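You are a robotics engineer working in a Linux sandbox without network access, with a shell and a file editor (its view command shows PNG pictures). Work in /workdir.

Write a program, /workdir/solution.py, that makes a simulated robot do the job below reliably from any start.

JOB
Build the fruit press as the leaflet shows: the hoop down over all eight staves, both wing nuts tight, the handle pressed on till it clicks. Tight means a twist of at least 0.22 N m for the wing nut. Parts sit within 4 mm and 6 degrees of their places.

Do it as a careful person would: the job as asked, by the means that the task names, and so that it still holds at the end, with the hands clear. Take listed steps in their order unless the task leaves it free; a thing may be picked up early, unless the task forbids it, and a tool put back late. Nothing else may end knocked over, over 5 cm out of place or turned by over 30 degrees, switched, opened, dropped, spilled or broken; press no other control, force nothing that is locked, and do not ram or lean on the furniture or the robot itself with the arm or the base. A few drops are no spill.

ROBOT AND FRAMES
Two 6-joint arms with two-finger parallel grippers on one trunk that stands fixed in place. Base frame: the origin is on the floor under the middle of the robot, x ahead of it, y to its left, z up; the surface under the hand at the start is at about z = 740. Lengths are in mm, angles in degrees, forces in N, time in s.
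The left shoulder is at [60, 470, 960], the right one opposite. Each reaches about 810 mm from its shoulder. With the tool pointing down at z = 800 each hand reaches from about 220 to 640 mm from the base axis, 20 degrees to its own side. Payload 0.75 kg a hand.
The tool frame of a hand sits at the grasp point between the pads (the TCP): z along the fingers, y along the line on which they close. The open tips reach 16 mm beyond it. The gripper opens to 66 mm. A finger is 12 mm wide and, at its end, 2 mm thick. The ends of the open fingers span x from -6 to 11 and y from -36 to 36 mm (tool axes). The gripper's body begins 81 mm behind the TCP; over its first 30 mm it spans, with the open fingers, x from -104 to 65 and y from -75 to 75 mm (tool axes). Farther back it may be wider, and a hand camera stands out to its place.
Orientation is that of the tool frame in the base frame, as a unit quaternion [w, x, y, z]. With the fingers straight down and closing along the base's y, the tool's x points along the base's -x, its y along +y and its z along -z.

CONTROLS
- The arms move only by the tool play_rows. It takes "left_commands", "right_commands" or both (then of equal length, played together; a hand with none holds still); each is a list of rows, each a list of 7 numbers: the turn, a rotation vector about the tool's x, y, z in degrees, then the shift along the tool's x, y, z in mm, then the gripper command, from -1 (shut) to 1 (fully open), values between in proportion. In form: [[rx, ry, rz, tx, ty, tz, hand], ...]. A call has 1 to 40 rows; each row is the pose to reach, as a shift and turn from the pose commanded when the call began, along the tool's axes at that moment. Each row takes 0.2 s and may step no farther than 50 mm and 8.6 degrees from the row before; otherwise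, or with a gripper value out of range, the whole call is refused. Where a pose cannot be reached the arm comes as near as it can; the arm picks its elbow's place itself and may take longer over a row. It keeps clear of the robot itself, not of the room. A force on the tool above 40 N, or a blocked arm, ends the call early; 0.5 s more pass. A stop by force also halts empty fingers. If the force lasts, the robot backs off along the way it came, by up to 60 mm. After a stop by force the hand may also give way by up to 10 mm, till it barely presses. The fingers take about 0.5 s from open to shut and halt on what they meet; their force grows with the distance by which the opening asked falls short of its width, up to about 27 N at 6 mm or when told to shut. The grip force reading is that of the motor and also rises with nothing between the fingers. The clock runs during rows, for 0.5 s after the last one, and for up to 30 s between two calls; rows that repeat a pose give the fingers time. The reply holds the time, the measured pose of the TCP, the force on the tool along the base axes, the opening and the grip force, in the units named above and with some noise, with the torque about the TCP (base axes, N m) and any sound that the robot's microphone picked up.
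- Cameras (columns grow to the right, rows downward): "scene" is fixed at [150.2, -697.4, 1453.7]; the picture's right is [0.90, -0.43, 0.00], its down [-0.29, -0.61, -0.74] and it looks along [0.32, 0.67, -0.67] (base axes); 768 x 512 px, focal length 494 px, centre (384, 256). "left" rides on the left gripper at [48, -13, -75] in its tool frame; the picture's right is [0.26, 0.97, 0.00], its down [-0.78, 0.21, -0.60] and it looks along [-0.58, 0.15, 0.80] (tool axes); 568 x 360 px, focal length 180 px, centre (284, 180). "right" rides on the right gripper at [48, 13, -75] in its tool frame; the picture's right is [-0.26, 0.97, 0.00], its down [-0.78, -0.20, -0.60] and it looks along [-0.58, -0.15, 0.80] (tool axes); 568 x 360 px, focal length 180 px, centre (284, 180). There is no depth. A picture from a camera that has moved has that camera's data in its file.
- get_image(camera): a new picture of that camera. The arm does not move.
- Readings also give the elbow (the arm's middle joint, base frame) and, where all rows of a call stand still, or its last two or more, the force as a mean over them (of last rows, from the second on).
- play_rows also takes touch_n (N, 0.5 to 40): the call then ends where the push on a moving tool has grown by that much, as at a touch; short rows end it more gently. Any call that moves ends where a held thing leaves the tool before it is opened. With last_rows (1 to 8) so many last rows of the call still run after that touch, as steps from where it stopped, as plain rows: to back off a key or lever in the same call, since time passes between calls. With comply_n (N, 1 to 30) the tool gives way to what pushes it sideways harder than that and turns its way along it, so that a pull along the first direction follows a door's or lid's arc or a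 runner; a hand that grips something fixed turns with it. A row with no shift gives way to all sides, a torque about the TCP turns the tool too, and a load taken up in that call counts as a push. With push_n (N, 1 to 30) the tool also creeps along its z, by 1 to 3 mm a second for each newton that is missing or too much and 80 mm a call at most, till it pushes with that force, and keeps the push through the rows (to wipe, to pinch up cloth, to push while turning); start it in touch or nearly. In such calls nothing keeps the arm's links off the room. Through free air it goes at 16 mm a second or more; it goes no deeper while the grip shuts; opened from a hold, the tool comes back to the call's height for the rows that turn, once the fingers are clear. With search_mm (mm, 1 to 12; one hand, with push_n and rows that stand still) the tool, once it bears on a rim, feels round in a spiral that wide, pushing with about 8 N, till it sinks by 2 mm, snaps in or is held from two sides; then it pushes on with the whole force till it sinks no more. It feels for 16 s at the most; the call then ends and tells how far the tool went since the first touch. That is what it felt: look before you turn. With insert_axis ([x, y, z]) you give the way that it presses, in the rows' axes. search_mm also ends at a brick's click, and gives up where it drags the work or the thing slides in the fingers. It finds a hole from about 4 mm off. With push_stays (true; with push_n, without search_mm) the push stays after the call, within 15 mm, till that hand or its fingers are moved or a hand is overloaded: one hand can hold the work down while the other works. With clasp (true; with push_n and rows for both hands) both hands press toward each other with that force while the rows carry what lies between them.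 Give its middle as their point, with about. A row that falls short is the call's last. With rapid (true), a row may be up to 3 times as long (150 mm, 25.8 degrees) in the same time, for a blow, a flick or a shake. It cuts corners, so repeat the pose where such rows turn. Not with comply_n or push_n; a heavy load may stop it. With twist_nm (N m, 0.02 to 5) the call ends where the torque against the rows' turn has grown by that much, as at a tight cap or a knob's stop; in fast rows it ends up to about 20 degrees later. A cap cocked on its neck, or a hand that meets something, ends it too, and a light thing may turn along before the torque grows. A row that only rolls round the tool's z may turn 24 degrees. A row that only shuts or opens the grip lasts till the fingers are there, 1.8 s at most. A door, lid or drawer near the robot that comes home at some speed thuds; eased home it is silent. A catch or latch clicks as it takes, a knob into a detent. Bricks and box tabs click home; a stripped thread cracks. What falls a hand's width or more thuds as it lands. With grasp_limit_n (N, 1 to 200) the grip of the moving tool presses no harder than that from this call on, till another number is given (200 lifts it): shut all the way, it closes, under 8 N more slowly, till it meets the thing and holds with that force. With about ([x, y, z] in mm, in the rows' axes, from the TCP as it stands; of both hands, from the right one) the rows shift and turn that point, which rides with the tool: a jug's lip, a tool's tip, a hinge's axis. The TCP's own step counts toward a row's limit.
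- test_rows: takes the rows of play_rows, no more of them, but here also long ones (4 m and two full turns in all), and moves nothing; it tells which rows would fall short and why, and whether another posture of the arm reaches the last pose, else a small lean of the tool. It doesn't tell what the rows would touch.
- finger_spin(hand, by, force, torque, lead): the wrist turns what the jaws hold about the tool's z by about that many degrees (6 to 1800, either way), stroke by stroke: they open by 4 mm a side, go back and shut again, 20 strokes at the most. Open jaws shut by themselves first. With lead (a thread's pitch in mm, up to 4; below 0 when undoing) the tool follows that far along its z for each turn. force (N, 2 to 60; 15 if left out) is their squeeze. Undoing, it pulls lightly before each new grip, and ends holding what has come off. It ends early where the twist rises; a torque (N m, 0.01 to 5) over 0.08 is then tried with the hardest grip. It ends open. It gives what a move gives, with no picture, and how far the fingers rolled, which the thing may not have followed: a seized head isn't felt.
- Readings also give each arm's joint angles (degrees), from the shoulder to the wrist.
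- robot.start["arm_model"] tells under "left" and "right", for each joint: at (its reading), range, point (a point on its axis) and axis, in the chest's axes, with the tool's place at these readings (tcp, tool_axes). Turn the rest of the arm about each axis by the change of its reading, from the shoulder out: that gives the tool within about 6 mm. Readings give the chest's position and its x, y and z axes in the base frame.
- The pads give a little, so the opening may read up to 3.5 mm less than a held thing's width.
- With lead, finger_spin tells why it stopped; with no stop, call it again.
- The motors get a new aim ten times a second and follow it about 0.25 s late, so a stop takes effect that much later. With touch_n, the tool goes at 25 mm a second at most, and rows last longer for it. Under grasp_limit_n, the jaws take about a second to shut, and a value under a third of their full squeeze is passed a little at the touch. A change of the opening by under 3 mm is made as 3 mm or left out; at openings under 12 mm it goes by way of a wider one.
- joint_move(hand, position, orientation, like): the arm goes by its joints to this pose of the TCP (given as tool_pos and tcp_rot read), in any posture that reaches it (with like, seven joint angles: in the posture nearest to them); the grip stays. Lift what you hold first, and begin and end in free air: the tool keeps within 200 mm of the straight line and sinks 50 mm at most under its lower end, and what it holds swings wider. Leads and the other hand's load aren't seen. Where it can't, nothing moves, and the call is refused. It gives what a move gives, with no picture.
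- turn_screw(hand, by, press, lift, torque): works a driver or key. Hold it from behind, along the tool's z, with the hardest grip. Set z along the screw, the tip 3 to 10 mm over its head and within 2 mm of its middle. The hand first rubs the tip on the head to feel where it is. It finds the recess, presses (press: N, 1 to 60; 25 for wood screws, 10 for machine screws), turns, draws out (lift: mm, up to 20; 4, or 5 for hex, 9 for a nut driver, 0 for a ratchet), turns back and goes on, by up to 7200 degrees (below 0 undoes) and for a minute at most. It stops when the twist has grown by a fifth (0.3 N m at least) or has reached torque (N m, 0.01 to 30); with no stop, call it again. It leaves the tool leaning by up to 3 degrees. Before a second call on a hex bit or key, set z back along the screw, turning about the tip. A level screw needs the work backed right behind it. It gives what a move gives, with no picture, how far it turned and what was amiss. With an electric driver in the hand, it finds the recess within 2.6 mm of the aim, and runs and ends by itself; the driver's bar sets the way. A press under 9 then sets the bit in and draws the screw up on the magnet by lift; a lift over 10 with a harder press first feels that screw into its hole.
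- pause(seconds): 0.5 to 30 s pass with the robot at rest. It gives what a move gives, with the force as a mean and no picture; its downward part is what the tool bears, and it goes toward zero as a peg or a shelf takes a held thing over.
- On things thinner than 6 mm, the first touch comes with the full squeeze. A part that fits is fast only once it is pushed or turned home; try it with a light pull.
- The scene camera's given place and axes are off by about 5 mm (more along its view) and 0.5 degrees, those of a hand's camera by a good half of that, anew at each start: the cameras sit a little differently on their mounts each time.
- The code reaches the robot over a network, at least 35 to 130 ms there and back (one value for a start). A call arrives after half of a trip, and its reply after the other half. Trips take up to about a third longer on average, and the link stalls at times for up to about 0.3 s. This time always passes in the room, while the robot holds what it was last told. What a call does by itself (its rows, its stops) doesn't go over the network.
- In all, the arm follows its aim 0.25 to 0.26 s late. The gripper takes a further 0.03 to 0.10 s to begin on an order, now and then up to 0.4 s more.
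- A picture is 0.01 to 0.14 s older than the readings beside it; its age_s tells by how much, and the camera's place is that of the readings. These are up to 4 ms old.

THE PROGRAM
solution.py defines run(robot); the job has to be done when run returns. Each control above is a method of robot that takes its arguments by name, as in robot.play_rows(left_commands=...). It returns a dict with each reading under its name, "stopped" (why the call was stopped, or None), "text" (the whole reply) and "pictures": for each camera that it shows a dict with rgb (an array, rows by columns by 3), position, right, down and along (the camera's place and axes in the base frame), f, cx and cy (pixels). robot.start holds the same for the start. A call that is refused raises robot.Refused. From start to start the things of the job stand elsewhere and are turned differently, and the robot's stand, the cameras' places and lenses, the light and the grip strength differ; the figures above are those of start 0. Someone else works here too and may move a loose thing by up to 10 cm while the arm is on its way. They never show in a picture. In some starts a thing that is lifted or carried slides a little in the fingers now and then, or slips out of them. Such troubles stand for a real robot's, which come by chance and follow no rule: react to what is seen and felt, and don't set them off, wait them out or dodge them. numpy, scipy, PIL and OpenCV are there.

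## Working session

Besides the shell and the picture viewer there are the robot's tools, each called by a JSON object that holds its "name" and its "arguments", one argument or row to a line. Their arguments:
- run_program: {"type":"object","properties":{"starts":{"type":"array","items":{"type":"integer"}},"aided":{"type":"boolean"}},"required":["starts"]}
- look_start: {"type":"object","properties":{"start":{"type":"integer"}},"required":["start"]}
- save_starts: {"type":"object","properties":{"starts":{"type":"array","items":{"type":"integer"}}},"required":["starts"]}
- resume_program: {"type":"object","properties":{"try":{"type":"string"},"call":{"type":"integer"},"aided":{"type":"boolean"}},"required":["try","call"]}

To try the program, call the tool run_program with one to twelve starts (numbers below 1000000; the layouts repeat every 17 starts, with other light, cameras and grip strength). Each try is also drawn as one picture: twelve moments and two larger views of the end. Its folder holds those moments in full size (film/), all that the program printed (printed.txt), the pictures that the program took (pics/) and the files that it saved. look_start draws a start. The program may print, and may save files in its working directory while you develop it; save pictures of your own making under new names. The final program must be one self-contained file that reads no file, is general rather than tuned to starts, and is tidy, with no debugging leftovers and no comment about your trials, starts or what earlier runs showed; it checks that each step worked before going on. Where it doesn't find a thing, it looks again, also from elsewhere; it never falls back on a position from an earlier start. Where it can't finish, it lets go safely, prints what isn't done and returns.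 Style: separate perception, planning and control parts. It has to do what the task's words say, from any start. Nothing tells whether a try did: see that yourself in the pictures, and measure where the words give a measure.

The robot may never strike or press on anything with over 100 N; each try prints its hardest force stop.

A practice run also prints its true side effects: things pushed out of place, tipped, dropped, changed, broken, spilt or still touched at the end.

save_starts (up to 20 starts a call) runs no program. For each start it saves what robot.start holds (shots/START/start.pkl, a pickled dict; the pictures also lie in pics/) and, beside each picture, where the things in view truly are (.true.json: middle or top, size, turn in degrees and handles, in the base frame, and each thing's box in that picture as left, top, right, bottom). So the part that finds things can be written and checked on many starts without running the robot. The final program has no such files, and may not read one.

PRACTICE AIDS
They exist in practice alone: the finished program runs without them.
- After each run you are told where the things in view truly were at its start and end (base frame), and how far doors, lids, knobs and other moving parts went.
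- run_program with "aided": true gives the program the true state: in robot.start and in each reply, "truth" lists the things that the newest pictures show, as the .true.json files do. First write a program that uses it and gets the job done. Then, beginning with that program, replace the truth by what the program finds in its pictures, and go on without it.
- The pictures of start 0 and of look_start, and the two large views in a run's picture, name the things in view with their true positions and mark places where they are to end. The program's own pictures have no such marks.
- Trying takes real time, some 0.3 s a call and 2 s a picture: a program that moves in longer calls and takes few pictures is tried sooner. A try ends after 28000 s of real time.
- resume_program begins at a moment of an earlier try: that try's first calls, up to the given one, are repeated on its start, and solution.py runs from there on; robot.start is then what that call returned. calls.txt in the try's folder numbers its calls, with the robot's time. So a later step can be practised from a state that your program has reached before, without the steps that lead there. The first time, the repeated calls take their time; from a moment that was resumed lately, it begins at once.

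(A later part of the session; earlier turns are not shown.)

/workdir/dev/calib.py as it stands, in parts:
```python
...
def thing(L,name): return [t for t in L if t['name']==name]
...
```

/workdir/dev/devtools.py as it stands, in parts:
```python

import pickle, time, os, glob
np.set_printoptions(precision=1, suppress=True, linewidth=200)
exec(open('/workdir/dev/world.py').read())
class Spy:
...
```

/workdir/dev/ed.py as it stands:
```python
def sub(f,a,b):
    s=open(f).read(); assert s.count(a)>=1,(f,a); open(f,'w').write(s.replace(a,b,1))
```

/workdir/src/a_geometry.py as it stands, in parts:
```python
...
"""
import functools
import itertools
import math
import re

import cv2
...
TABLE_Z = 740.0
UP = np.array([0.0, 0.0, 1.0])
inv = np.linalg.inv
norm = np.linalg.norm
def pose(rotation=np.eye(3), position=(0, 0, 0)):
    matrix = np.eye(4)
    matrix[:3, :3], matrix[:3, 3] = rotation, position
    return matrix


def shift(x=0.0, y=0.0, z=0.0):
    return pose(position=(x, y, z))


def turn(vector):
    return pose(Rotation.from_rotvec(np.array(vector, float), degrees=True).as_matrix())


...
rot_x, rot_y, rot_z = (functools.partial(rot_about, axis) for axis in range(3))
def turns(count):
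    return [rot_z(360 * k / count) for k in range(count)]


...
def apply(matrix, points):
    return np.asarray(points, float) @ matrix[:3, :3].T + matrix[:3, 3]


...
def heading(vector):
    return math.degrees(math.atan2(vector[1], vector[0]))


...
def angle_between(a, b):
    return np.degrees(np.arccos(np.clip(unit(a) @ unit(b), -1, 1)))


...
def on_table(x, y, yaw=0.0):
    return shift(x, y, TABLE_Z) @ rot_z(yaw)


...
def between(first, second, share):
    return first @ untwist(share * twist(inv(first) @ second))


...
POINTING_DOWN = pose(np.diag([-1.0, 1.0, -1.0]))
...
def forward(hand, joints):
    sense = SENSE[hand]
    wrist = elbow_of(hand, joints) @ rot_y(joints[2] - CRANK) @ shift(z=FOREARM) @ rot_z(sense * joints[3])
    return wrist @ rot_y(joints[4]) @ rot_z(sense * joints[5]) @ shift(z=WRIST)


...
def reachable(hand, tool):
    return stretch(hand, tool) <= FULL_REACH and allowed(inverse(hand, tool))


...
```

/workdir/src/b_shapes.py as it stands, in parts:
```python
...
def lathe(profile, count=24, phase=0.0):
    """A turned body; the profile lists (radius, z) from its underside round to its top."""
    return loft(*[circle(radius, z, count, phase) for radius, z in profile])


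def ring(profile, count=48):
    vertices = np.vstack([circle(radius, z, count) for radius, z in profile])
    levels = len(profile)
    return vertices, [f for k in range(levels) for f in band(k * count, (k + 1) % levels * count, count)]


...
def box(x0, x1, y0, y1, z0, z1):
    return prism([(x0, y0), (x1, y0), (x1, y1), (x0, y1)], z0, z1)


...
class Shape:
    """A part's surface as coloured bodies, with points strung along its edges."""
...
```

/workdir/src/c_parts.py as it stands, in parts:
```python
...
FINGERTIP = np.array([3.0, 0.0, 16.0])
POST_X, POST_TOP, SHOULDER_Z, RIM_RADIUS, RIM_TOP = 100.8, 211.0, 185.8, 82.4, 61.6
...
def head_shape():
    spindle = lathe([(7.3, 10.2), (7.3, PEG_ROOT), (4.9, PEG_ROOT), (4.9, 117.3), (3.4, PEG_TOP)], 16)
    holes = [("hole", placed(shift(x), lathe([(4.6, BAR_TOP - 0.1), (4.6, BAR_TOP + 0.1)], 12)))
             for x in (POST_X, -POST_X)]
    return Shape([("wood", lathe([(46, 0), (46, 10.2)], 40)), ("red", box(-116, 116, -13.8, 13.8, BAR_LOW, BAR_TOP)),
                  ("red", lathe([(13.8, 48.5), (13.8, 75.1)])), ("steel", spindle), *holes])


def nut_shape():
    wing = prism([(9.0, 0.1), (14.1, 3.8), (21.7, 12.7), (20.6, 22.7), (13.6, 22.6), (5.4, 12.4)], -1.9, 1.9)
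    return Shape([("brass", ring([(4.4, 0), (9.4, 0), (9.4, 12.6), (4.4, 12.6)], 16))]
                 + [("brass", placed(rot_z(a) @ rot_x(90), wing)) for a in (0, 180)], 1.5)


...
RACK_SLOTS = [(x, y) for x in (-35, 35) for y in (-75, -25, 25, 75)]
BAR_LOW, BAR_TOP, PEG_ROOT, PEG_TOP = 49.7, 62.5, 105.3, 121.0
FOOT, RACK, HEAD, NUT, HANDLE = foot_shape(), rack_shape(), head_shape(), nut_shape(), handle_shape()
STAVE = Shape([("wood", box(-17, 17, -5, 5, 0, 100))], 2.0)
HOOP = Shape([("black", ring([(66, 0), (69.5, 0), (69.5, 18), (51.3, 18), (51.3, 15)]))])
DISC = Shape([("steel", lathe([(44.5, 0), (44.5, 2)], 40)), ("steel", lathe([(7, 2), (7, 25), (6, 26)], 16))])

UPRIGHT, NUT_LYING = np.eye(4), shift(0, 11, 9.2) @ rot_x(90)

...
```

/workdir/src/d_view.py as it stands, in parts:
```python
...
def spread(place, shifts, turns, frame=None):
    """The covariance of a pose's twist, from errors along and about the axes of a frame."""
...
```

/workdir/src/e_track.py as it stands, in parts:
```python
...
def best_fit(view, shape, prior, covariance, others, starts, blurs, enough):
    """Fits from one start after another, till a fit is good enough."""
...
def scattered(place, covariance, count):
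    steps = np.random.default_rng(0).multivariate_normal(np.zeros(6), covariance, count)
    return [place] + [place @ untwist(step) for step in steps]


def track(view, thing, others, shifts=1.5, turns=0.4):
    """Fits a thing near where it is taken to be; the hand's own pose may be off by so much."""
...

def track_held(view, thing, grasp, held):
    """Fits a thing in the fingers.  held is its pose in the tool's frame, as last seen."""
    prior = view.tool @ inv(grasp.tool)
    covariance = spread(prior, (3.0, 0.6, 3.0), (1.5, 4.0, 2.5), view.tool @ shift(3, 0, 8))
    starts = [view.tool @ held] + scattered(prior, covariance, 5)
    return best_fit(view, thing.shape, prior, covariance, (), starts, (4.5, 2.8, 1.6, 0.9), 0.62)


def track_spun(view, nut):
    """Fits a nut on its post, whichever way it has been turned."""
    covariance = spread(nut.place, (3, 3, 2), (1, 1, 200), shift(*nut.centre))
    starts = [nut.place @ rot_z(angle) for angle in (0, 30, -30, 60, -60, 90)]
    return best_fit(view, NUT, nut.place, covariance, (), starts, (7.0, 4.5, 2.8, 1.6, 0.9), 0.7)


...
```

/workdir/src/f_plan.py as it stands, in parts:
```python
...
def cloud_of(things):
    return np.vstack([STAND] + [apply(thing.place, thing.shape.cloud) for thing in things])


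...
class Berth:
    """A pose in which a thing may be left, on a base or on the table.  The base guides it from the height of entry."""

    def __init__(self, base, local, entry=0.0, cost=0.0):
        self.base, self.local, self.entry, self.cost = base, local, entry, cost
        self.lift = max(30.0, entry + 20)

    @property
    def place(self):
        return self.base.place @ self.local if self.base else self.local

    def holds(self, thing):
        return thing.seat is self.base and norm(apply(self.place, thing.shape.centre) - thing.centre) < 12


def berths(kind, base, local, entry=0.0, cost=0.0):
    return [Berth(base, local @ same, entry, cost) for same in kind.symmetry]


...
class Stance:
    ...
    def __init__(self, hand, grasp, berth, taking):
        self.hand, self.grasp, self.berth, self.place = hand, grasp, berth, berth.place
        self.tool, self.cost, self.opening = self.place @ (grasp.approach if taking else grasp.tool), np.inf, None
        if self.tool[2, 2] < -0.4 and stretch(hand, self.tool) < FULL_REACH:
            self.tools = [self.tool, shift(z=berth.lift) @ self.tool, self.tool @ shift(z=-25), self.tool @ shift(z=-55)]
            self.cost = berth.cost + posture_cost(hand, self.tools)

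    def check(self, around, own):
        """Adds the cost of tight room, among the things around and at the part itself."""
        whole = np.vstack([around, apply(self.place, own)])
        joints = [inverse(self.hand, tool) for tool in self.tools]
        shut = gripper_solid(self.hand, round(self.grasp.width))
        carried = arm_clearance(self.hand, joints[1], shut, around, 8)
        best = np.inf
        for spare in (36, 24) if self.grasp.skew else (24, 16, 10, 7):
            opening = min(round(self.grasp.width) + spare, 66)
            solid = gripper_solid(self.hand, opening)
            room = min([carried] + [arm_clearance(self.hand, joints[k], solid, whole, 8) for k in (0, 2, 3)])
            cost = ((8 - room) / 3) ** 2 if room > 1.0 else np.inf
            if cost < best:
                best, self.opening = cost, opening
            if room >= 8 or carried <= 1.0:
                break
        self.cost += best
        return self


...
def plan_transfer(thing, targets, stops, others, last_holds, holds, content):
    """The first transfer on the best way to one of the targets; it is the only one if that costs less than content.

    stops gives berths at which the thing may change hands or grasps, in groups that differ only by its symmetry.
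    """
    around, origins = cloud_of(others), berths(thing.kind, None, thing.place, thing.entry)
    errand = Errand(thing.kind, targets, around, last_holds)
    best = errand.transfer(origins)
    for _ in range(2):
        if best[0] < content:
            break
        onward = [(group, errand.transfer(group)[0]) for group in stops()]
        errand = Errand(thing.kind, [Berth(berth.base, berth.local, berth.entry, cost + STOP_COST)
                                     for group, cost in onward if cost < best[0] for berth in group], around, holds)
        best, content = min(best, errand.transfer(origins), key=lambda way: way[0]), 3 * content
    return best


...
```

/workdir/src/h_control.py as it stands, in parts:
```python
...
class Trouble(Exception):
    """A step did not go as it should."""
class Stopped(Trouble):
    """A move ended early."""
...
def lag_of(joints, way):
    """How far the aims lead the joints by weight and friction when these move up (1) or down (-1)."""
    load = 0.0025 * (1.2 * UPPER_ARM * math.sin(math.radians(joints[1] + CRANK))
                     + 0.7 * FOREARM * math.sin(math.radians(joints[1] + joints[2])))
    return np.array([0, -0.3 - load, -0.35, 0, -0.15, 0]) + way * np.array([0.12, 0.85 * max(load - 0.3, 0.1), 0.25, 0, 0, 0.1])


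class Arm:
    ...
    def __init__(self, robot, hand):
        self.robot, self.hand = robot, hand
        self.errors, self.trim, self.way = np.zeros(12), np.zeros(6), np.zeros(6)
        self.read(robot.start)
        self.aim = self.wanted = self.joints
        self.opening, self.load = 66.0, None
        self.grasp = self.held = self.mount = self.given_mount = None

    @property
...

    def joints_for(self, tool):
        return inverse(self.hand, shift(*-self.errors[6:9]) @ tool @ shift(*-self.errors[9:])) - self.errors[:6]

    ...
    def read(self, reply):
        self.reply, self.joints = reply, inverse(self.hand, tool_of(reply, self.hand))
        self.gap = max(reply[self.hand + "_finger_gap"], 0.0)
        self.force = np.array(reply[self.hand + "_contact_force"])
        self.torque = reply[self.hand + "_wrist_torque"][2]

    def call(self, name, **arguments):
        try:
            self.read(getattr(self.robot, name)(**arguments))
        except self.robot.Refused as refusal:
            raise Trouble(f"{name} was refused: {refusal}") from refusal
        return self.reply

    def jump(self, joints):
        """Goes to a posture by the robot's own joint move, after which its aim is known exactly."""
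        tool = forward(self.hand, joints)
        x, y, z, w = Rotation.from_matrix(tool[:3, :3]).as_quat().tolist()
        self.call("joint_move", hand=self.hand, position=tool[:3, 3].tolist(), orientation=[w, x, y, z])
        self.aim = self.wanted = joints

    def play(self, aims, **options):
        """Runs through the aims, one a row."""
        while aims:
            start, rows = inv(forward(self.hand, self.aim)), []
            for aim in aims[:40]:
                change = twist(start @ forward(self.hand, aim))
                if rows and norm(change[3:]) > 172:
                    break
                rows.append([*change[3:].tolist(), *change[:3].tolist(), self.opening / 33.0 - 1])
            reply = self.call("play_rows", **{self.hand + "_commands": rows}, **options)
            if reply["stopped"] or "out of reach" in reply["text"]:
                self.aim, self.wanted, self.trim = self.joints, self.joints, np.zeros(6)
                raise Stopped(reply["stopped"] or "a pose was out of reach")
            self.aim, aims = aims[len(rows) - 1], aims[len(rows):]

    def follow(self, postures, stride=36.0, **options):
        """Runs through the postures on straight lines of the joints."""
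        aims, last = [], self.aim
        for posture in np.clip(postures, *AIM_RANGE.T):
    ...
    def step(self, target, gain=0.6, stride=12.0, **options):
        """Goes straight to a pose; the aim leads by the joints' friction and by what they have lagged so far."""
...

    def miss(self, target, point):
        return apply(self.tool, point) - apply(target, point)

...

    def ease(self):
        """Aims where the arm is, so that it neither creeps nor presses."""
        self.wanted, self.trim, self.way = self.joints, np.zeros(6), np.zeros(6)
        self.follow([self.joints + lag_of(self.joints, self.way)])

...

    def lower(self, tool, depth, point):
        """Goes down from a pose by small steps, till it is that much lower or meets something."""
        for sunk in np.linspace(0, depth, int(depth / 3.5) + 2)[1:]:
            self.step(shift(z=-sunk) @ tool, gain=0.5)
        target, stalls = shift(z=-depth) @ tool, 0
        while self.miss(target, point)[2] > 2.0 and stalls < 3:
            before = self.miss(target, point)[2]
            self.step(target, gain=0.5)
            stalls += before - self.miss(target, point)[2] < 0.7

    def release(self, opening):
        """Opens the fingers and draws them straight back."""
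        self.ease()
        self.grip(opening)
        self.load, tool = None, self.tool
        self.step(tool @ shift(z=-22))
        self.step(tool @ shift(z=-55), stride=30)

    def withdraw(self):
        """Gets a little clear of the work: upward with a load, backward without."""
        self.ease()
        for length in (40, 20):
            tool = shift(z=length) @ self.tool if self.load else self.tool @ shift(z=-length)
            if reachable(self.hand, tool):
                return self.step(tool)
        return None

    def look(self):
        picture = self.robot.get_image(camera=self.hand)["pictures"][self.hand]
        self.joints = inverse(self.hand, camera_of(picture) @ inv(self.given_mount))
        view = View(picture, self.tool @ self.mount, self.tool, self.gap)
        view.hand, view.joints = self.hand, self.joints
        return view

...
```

```bash
cd /workdir/dev; cat ed.py; cat > /tmp/p1.py <<'E'
import sys; sys.path.insert(0,'/workdir/dev')
from ed import sub
f='/workdir/src/c_parts.py'
sub(f,'''    spindle = lathe([(7.3, 10.2), (7.3, PEG_ROOT), (4.9, PEG_ROOT), (4.9, 117.3), (3.4, PEG_TOP)], 16)''',
'''    spindle = lathe([(7.4, 10), (7.4, PEG_ROOT), (4.9, PEG_ROOT), (4.9, 117.4), (3.5, PEG_TOP)], 16)''')
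sub(f,'''    return Shape([("wood", lathe([(46, 0), (46, 10.2)], 40)), ("red", box(-116, 116, -13.8, 13.8, BAR_LOW, BAR_TOP)),
                  ("red", lathe([(13.8, 48.5), (13.8, 75.1)])), ("steel", spindle), *holes])''',
'''    return Shape([("wood", lathe([(46.2, 0), (46.2, 10)], 40)), ("red", box(-116, 116, -14, 14, BAR_LOW, BAR_TOP)),
                  ("red", lathe([(15.9, BAR_TOP), (14, 75)])), ("steel", spindle), *holes])''')
sub(f,'''[(9.0, 0.1), (14.1, 3.8), (21.7, 12.7), (20.6, 22.7), (13.6, 22.6), (5.4, 12.4)], -1.9, 1.9)''','''[(8.7, 0.1), (13.7, 3.7), (21, 12.3), (19.9, 22), (13.2, 21.9), (5.2, 12)], -1.8, 1.8)''')
sub(f,'''ring([(4.4, 0), (9.4, 0), (9.4, 12.6), (4.4, 12.6)], 16)''','''ring([(4.2, 0), (9.1, 0), (9.1, 12.2), (4.2, 12.2)], 16)''')
sub(f,'49.7, 62.5, 105.3, 121.0','49.5, 62.5, 105.3, 121.0')
s=open(f).read()
s=s[:s.index('UPRIGHT, NUT_LYING =')]+'''UPRIGHT, NUT_ROLL = np.eye(4), 20.5


def resting(shape, turned):
    """The pose of a shape that is turned so and lies on the origin."""
    return shift(*-apply(turned, shape.centre)[:2], -apply(turned, shape.vertices)[:, 2].min()) @ turned


class Grasp:
    """A way to hold a part: the tool's pose in the part's frame.

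    A lean above 0 puts the camera underneath.  Fingers that approach askew turn the part as they shut.
    With a tilt the part is left on its edge, to drop flat by itself.
    """

    def __init__(self, name, frame, width, depth, lean, skew, cost):
        self.name, self.width, self.lean, self.cost, self.skew, self.tilt = name, width, lean, cost, skew, None
        self.tool, self.approach = (frame @ rot_z(angle) @ POINTING_DOWN @ rot_y(-lean) @ shift(z=depth)
                                    @ shift(*-FINGERTIP) for angle in (0, skew))


def pinch(name, centre, yaw, width, depth, leans, cost=0.0, best=5.0, skew=0.0, frame=UPRIGHT):
    """The grasps that close on the same spots; the tips reach so deep past the centre."""
    return [Grasp(name, frame @ shift(*centre) @ rot_z(yaw), width, depth, lean, skew,
                  cost + (0 if best is None else ((lean - best) / 25) ** 2)) for lean in leans]


def nut_grasps():
    """By the tips of its wings, also when it has rolled onto one of them; and, far out, across its body."""
    grasps = [grasp for lean in range(-140, 141, 5) for grasp in pinch(
        "tips", (0, 0, 14.5), 90, 41, 5 + 2 * max(0, 1 - abs(abs(lean) - 90) / 25), [lean], best=None)]
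    grasps += [grasp for way in (1, -1) for side in (1, -1) for grasp in pinch(
        "rolled", (0, 0, 15), 90 + way * NUT_ROLL, 39.5, 8.5, side * np.arange(45, 136, 10), 1.5, None)]
    for grasp in [copy.copy(grasp) for grasp in grasps if 45 <= abs(grasp.lean) <= 75]:
        axis = grasp.tool[:3, 1] * np.sign(grasp.lean)
        edge = shift(*np.cross(axis, UP) * 9)
        grasp.tilt, grasp.cost = edge @ turn(22 * axis) @ inv(edge), grasp.cost + 2
        grasps.append(grasp)
    return grasps + [grasp for x, y, yaw, width in ((0, 2.5, 0, 17), (-4, -1.7, 45, 36), (4, -1.7, -45, 36))
                     for flip in (0, 180) for grasp in pinch("sides", (x, y, 9), yaw + flip, width, 5, FAR_LEANS[3:], 8,
                                                             None, frame=inv(resting(NUT, rot_x(90))))]


class Kind:
    """A kind of part: shape, colour, the turns that leave it the same, how it can be held and how it can rest.

    Its outline from above fixes its turn only if no look-alike lies farther off than the angle of confusion.
    Its lips are the points that have to meet their places as it is fitted.
    """

    def __init__(self, name, shape, colour, symmetry, grasps=(), lying=(), confusion=120.0, lips=((0, 0, 0),)):
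        self.name, self.shape, self.colour, self.symmetry, self.grasps = name, shape, colour, symmetry, grasps
        self.rests, self.confusion, self.lips = [UPRIGHT, *(resting(shape, way) for way in lying)], confusion, lips


FAR_LEANS = (-45, -35, -20, 0, 20, 30, 35, 40, 45, 50, 55)
KINDS = {kind.name: kind for kind in [
    Kind("foot", FOOT, "red", turns(2), confusion=20.0),
    Kind("rack", RACK, "wood", turns(2)),
    Kind("disc", DISC, "speckled", turns(24), pinch("knob", (0, 0, 17), 0, 14, 9, range(-10, 51, 10))),
    Kind("stave", STAVE, "wood", turns(2),
         pinch("faces", (0, 0, 91), 0, 10, 10, range(-15, 41, 5))
         + pinch("edges", (0, 0, 91), 90, 34, 10, range(-15, 41, 5))),
    Kind("hoop", HOOP, "black", turns(24),
         [grasp for yaw in (90, -90) for grasp in pinch("wall", (60.4, 0, 12), yaw, 18, 6, range(-10, 41, 10))]),
    Kind("head", HEAD, "red", turns(2),
         [grasp for yaw in range(0, 180, 15) for grasp in pinch(
             "along" if abs(yaw - 90) < 20 else "across", (0, 0, 90), yaw, 15, 9, range(-10, 51, 10), best=15)],
         lips=[(POST_X, 0, BAR_LOW), (-POST_X, 0, BAR_LOW)]),
    Kind("nut", NUT, "brass", turns(2), nut_grasps(),
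         [rot_x(90), rot_x(90) @ rot_z(NUT_ROLL), rot_x(90) @ rot_z(-NUT_ROLL), rot_x(126)]),
    Kind("handle", HANDLE, "black", turns(2), pinch("hub", (0, 0, 13), 90, 26, 7, range(-10, 51, 10))
         + [grasp for yaw in (68, 112) for grasp in pinch("hub", (0, 0, 15), yaw, 26, 5, range(-30, 51, 10), 2)]
         + [grasp for y in (-40, 40) for skew in (0, 25, -25, 45, -45)
            for grasp in pinch("bar", (0, y, 12), 90, 14, 5, FAR_LEANS, 8 + abs(skew) / 10, skew=skew)]),
]}


class Thing:
    """A part as last seen.

    rest is its pose over the spot of the table that it stands on, and doubt how far off it may be.
    seat is the thing that it sits on, and entry how far it has to rise to come free of that.
    """

    def __init__(self, kind, place, rest=UPRIGHT, doubt=8.0):
        self.kind, self.name, self.shape, self.colour = kind, kind.name, kind.shape, kind.colour
        self.place, self.rest, self.doubt = place, rest, doubt
        self.seat, self.entry, self.lost, self.fast = None, 0.0, False, False

    @property
    def centre(self):
        return apply(self.place, self.shape.centre)

    def put(self, place, seat, entry):
        """Notes that it was left in this pose."""
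        self.place, self.seat, self.entry, self.doubt = place, seat, entry, 1.5
        place = seat.levelled() @ inv(seat.place) @ place if seat else place
        self.rest = shift(*-place[:2, 3], -TABLE_Z) @ place

    def levelled(self):
        """The nearest pose in which it rests as it should."""
        turned = self.place @ inv(self.rest)
        level = on_table(0, 0, heading((turned[0, 0] + turned[1, 1], turned[1, 0] - turned[0, 1]))) @ self.rest
        return shift(*(self.centre - apply(level, self.shape.centre))[:2]) @ level

    def tumbled(self):
        """Twins of it in the other ways in which it may have come to rest on the same spot."""
        for rest in () if self.seat else self.kind.rests:
            rest = max((rest @ same for same in self.kind.symmetry), key=lambda rest: rest[2, :3] @ self.rest[2, :3])
            if 10 < angle_between(rest[2, :3], self.rest[2, :3]) < 50:
                twin = Thing(self.kind, self.place, rest, max(self.doubt, 3.0))
                twin.place = twin.levelled()
                yield twin
'''
open(f,'w').write(s)
sub('/workdir/src/a_geometry.py','import functools\nimport itertools\nimport math\nimport re\n','import copy\nimport functools\nimport itertools\nimport math\n')
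sub('/workdir/dev/devtools.py','import pickle, time, os, glob','import pickle, time, os, glob, re')

f='/workdir/src/e_track.py'
s=open(f).read()
a,b=s.index('def track_held'),s.index('def track_spun')
s=s[:a]+'''def track_resting(view, thing, others, **doubts):
    """The fit and the rest of a thing that may have rolled over; a wrong rest also shows as a wrong height."""
    def merit(pair):
        fit, twin = pair
        height = (apply(fit.place, twin.shape.centre) - apply(twin.levelled(), twin.shape.centre))[2]
        return fit.support - 0.004 * height ** 2

    fit, twin = max([(track(view, twin, others, **doubts), twin) for twin in (thing, *thing.tumbled())], key=merit)
    return fit, twin.rest


def track_held(view, thing, gripped, held, slack=1.0):
    """Fits a thing in the fingers.  gripped and held are its pose in the tool's frame as taken and as last seen."""
    prior = view.tool @ gripped
    covariance = slack ** 2 * spread(prior, (3.0, 0.6, 3.0), (1.5, 4.0, 2.5), view.tool @ shift(3, 0, 8))
    starts = [view.tool @ held] + scattered(prior, covariance, round(5 * slack))
    return best_fit(view, thing.shape, prior, covariance, (), starts, (7.0, 4.5, 2.8, 1.6, 0.9)[slack < 2:], 0.62)


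'''+s[b:]
open(f,'w').write(s)

f='/workdir/src/f_plan.py'
sub(f,'''        self.hand, self.grasp, self.berth, self.place = hand, grasp, berth, berth.place
        self.tool, self.cost, self.opening = self.place @ (grasp.approach if taking else grasp.tool), np.inf, None
''','''        self.hand, self.grasp, self.berth, self.place = hand, grasp, berth, berth.place
        self.tilt, self.cost, self.opening = UPRIGHT if taking or grasp.tilt is None else grasp.tilt, np.inf, None
        if self.tilt is not UPRIGHT and (berth.base or self.place[2, 2] < 0.99):
            return
        self.tool = self.place @ self.tilt @ (grasp.approach if taking else grasp.tool)
''')
sub(f,'apply(self.place, own)]','apply(self.place @ self.tilt, own)]')
sub(f,'''    around, origins = cloud_of(others), berths(thing.kind, None, thing.place, thing.entry)
''','''    here = inv(thing.seat.place) @ thing.place if thing.seat else thing.place
    around, origins = cloud_of(others), berths(thing.kind, thing.seat, here, thing.entry)
''')

f='/workdir/src/h_control.py'
sub(f,'''        self.opening, self.load = 66.0, None
        self.grasp = self.held = self.mount = self.given_mount = None
''','''        self.opening, self.load, self.adrift = 66.0, None, False
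        self.grasp = self.gripped = self.held = self.mount = self.given_mount = None
''')
sub(f,'''    def joints_for(self, tool):''','''    @property
    def touching(self):
        return self.force[2] > 7.5

    @property
    def gave_way(self):
        """Whether the arm is far from its aim and yet does not strain toward it: the robot has dropped the aim."""
        lag = norm((forward(self.hand, self.aim - lag_of(self.aim, 0)) - forward(self.hand, self.joints))[:3, 3])
        return lag > 35 and norm(self.force) < 0.2 * (lag - 15)

    def joints_for(self, tool):''')
sub(f,'''        self.call("joint_move", hand=self.hand, position=tool[:3, 3].tolist(), orientation=[w, x, y, z])
        self.aim = self.wanted = joints
''','''        self.call("joint_move", hand=self.hand, position=tool[:3, 3].tolist(), orientation=[w, x, y, z],
                  like=list(self.reply[self.hand + "_joint angles"]))
        self.aim, self.wanted, self.trim, self.adrift = joints, self.joints, np.zeros(6), False
''')
sub(f,'''            if reply["stopped"] or "out of reach" in reply["text"]:
                self.aim, self.wanted, self.trim = self.joints, self.joints, np.zeros(6)
                raise Stopped(reply["stopped"] or "a pose was out of reach")
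            self.aim, aims = aims[len(rows) - 1], aims[len(rows):]
''','''            self.aim, aims = aims[len(rows) - 1], aims[len(rows):]
            if reply["stopped"] or "out of reach" in reply["text"] or self.gave_way:
                self.aim, self.wanted, self.trim, self.adrift = self.joints, self.joints, np.zeros(6), True
                raise Stopped(reply["stopped"] or "the arm fell short of a pose")
''')
s=open(f).read()
a,b=s.index('    def miss(self'),s.index('    def ease(self')
s=s[:a]+'''    def miss(self, target, points=(FINGERTIP,)):
        """How far the worst of some points of the tool is from its place."""
        return max(apply(self.tool, points) - apply(target, points), key=norm)

    def settle(self, target, points=(FINGERTIP,), across=1.0, upward=2.0, tries=5):
        """Steps to a pose till some points of the tool are as near to their places as asked, or it touches."""
        for _ in range(tries):
            self.step(target)
            miss = self.miss(target, points)
            if self.touching or norm(miss[:2]) < across and abs(miss[2]) < upward:
                break
        if norm(miss) > 18:
            self.adrift = True
            raise Trouble("the hand does not get to its place")

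    def probe(self, start, target):
        """Goes from one pose to another by small steps, or till it touches."""
        count = int(norm((target - start)[:3, 3]) / 3.6) + 1
        for k in range(count):
            self.step(between(start, target, (k + 1) / count), gain=0.5)
            if self.touching:
                break

'''+s[b:]
a,b=s.index('    def lower(self'),s.index('    def release(self')
s=s[:a]+'''    def lower(self, tool, depth, points):
        """Goes down from a pose till it is that much lower, or firmly meets something."""
        target, stalls = shift(z=-depth) @ tool, 0
        self.probe(tool, target)
        while self.miss(target, points)[2] > 2.0 and stalls < 2 and self.force[2] < 13:
            before = self.miss(target, points)[2]
            self.step(target, gain=0.5)
            stalls += before - self.miss(target, points)[2] < 0.7

'''+s[b:]
open(f,'w').write(s)
sub(f,'''        """Gets a little clear of the work: upward with a load, backward without."""
        self.ease()
        for length in (40, 20):
            tool = shift(z=length) @ self.tool if self.load else self.tool @ shift(z=-length)
            if reachable(self.hand, tool):
                return self.step(tool)
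        return None
''','''        """Gets a little clear of the work: upward with a load, backward without."""
        self.ease()
        for length in (40, 20):
            tool = shift(z=length) @ self.tool if self.load else self.tool @ shift(z=-length)
            if reachable(self.hand, tool):
                self.step(tool)
                break
        self.regain()

    def regain(self):
        """After a stop the robot's aim is known only roughly; in free air this makes it exact again."""
        if self.adrift:
            self.jump(self.joints + lag_of(self.joints, 0))
''')
E
python3 /tmp/p1.py
```

```text
def sub(f,a,b):
    s=open(f).read(); assert s.count(a)>=1,(f,a); open(f,'w').write(s.replace(a,b,1))
```

```bash
cd /workdir && wc -l src/*.py dev/*.py && cat src/a_geometry.py
```

```text
   162 src/a_geometry.py
   113 src/b_shapes.py
   225 src/c_parts.py
   241 src/d_view.py
    69 src/e_track.py
   128 src/e_where.py
   377 src/f_plan.py
   255 src/h_control.py
   301 src/i_hands.py
   149 src/j_job.py
    19 dev/a_band.py
     9 dev/a_bias.py
    30 dev/a_err.py
    25 dev/a_err2.py
    11 dev/a_s2.py
     7 dev/a_servo.py
    87 dev/base.py
    33 dev/c_finger.py
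    41 dev/c_foot.py
    17 dev/c_foot2.py
    13 dev/c_foot3.py
    14 dev/c_grip.py
    17 dev/c_head.py
    23 dev/c_nut.py
    62 dev/c_rest.py
    72 dev/calib.py
    90 dev/devtools.py
    36 dev/dry.py
    39 dev/e1.py
    35 dev/e10.py
    12 dev/e11.py
    15 dev/e12.py
    38 dev/e2.py
    23 dev/e3.py
    37 dev/e4.py
    23 dev/e5.py
    19 dev/e6.py
    45 dev/e7.py
    71 dev/e8.py
    48 dev/e9.py
     2 dev/ed.py
    16 dev/lib.py
    18 dev/mont.py
    28 dev/plan_view.py
    14 dev/show.py
  2053 dev/sol_034.py
    28 dev/surv.py
     9 dev/t_draw.py
     9 dev/t_far.py
    20 dev/t_find.py
    15 dev/t_guess.py
     8 dev/t_h.py
     5 dev/t_lay.py
    17 dev/t_plan.py
    11 dev/t_rest.py
     8 dev/t_rim.py
     6 dev/t_size.py
    18 dev/t_vis.py
     9 dev/world.py
    11 dev/zoom.py
  5336 total
"""Builds the fruit press: strainer, eight staves, hoop, head, wing nuts, handle.

Lengths are in mm, angles in degrees, poses are 4 x 4 matrices.  The file has
five parts: geometry, perception, planning, control, and the job's steps.
"""
import copy
import functools
import itertools
import math

import cv2
import numpy as np
from scipy.optimize import least_squares
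from scipy.sparse.csgraph import dijkstra
from scipy.spatial.transform import Rotation

# =============================================================================
# Geometry: poses, the arms, and the shapes of the parts
# =============================================================================

HANDS = ("left", "right")
TABLE_Z = 740.0
UP = np.array([0.0, 0.0, 1.0])
inv = np.linalg.inv
norm = np.linalg.norm


def pose(rotation=np.eye(3), position=(0, 0, 0)):
    matrix = np.eye(4)
    matrix[:3, :3], matrix[:3, 3] = rotation, position
    return matrix


def shift(x=0.0, y=0.0, z=0.0):
    return pose(position=(x, y, z))


def turn(vector):
    return pose(Rotation.from_rotvec(np.array(vector, float), degrees=True).as_matrix())


def rot_about(axis, angle):
    matrix, a, b = np.eye(4), (axis + 1) % 3, (axis + 2) % 3
    matrix[a, a] = matrix[b, b] = math.cos(math.radians(angle))
    matrix[b, a] = math.sin(math.radians(angle))
    matrix[a, b] = -matrix[b, a]
    return matrix


rot_x, rot_y, rot_z = (functools.partial(rot_about, axis) for axis in range(3))


def turns(count):
    return [rot_z(360 * k / count) for k in range(count)]


def turn_of(matrix):
    return Rotation.from_matrix(matrix[:3, :3]).as_rotvec(degrees=True)


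def apply(matrix, points):
    return np.asarray(points, float) @ matrix[:3, :3].T + matrix[:3, 3]


def unit(vector):
    return vector / np.maximum(norm(vector, axis=-1, keepdims=True), 1e-9)


def heading(vector):
    return math.degrees(math.atan2(vector[1], vector[0]))


def wrap(angle, period=360.0):
    return (angle + period / 2) % period - period / 2


def angle_between(a, b):
    return np.degrees(np.arccos(np.clip(unit(a) @ unit(b), -1, 1)))


def swing(source, target):
    """The least turn that takes one direction to another."""
    return turn(unit(np.cross(source, target)) * angle_between(source, target))


def on_table(x, y, yaw=0.0):
    return shift(x, y, TABLE_Z) @ rot_z(yaw)


def twist(matrix):
    """A small pose change as six numbers: shift, then turn."""
    return np.r_[matrix[:3, 3], turn_of(matrix)]


def untwist(vector):
    return pose(turn(vector[3:])[:3, :3], vector[:3])


def between(first, second, share):
    return first @ untwist(share * twist(inv(first) @ second))


SHOULDER = {"left": np.array([60.0, 470.0, 960.0]), "right": np.array([60.0, -470.0, 960.0])}
SENSE = {"left": -1, "right": 1}
UPPER_ARM, FOREARM, WRIST, CRANK = 305.85, 300.0, 199.8, 11.227
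JOINT_RANGE = np.array([[-60, 100], [-70, 70], [20, 158], [-120, 120], [13, 123], [-170, 170.0]])
FULL_REACH = 598.0
POINTING_DOWN = pose(np.diag([-1.0, 1.0, -1.0]))


def other(hand):
    return HANDS[hand == "left"]


def elbow_of(hand, joints):
    return shift(*SHOULDER[hand]) @ rot_z(SENSE[hand] * joints[0]) @ rot_y(joints[1] + CRANK) @ shift(z=UPPER_ARM)


def forward(hand, joints):
    sense = SENSE[hand]
    wrist = elbow_of(hand, joints) @ rot_y(joints[2] - CRANK) @ shift(z=FOREARM) @ rot_z(sense * joints[3])
    return wrist @ rot_y(joints[4]) @ rot_z(sense * joints[5]) @ shift(z=WRIST)


def jacobian(hand, joints, point):
    """The shift of a point of the tool (m) and the turn (rad) for each radian of each joint, in the base frame."""
    tool = forward(hand, joints)
    moved = [forward(hand, joints + step) for step in 0.01 * np.eye(6)]
    return np.array([[*(apply(new, point) - apply(tool, point)) / 1000, *np.radians(turn_of(new @ inv(tool)))]
                     for new in moved]).T / np.radians(0.01)


def stretch(hand, tool):
    """The distance from the shoulder to the wrist."""
    return norm(tool[:3, 3] - WRIST * tool[:3, 2] - SHOULDER[hand])


def inverse(hand, tool):
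    """The joint angles for a tool pose with the elbow up; beyond reach, those of the straight arm."""
    sense = SENSE[hand]
    wrist = tool[:3, 3] - WRIST * tool[:3, 2] - SHOULDER[hand]
    bend = np.arccos(np.clip((wrist @ wrist - UPPER_ARM ** 2 - FOREARM ** 2) / (2 * UPPER_ARM * FOREARM), -1, 1))
    lean = np.degrees(np.arctan2(norm(wrist[:2]), wrist[2])
                      - np.arctan2(FOREARM * np.sin(bend), UPPER_ARM + FOREARM * np.cos(bend)))
    local = (rot_z(heading(wrist)) @ rot_y(lean + np.degrees(bend))).T @ tool
    return np.array([sense * heading(wrist), lean - CRANK, np.degrees(bend) + CRANK, sense * heading(local[:2, 2]),
                     np.degrees(np.arccos(np.clip(local[2, 2], -1, 1))), sense * heading(local[2, :2] * (-1, 1))])


def allowed(joints):
    return bool((joints > JOINT_RANGE[:, 0]).all() and (joints < JOINT_RANGE[:, 1]).all())


def reachable(hand, tool):
    return stretch(hand, tool) <= FULL_REACH and allowed(inverse(hand, tool))


def outward(hand, point, lean=0.0, roll=0.0):
    """The tool at a point, pointing down but leaning away from its shoulder, then rolled."""
    away = heading(np.asarray(point, float) - SHOULDER[hand])
    return shift(*point) @ rot_z(away) @ rot_y(-lean) @ POINTING_DOWN @ rot_z(roll)
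```

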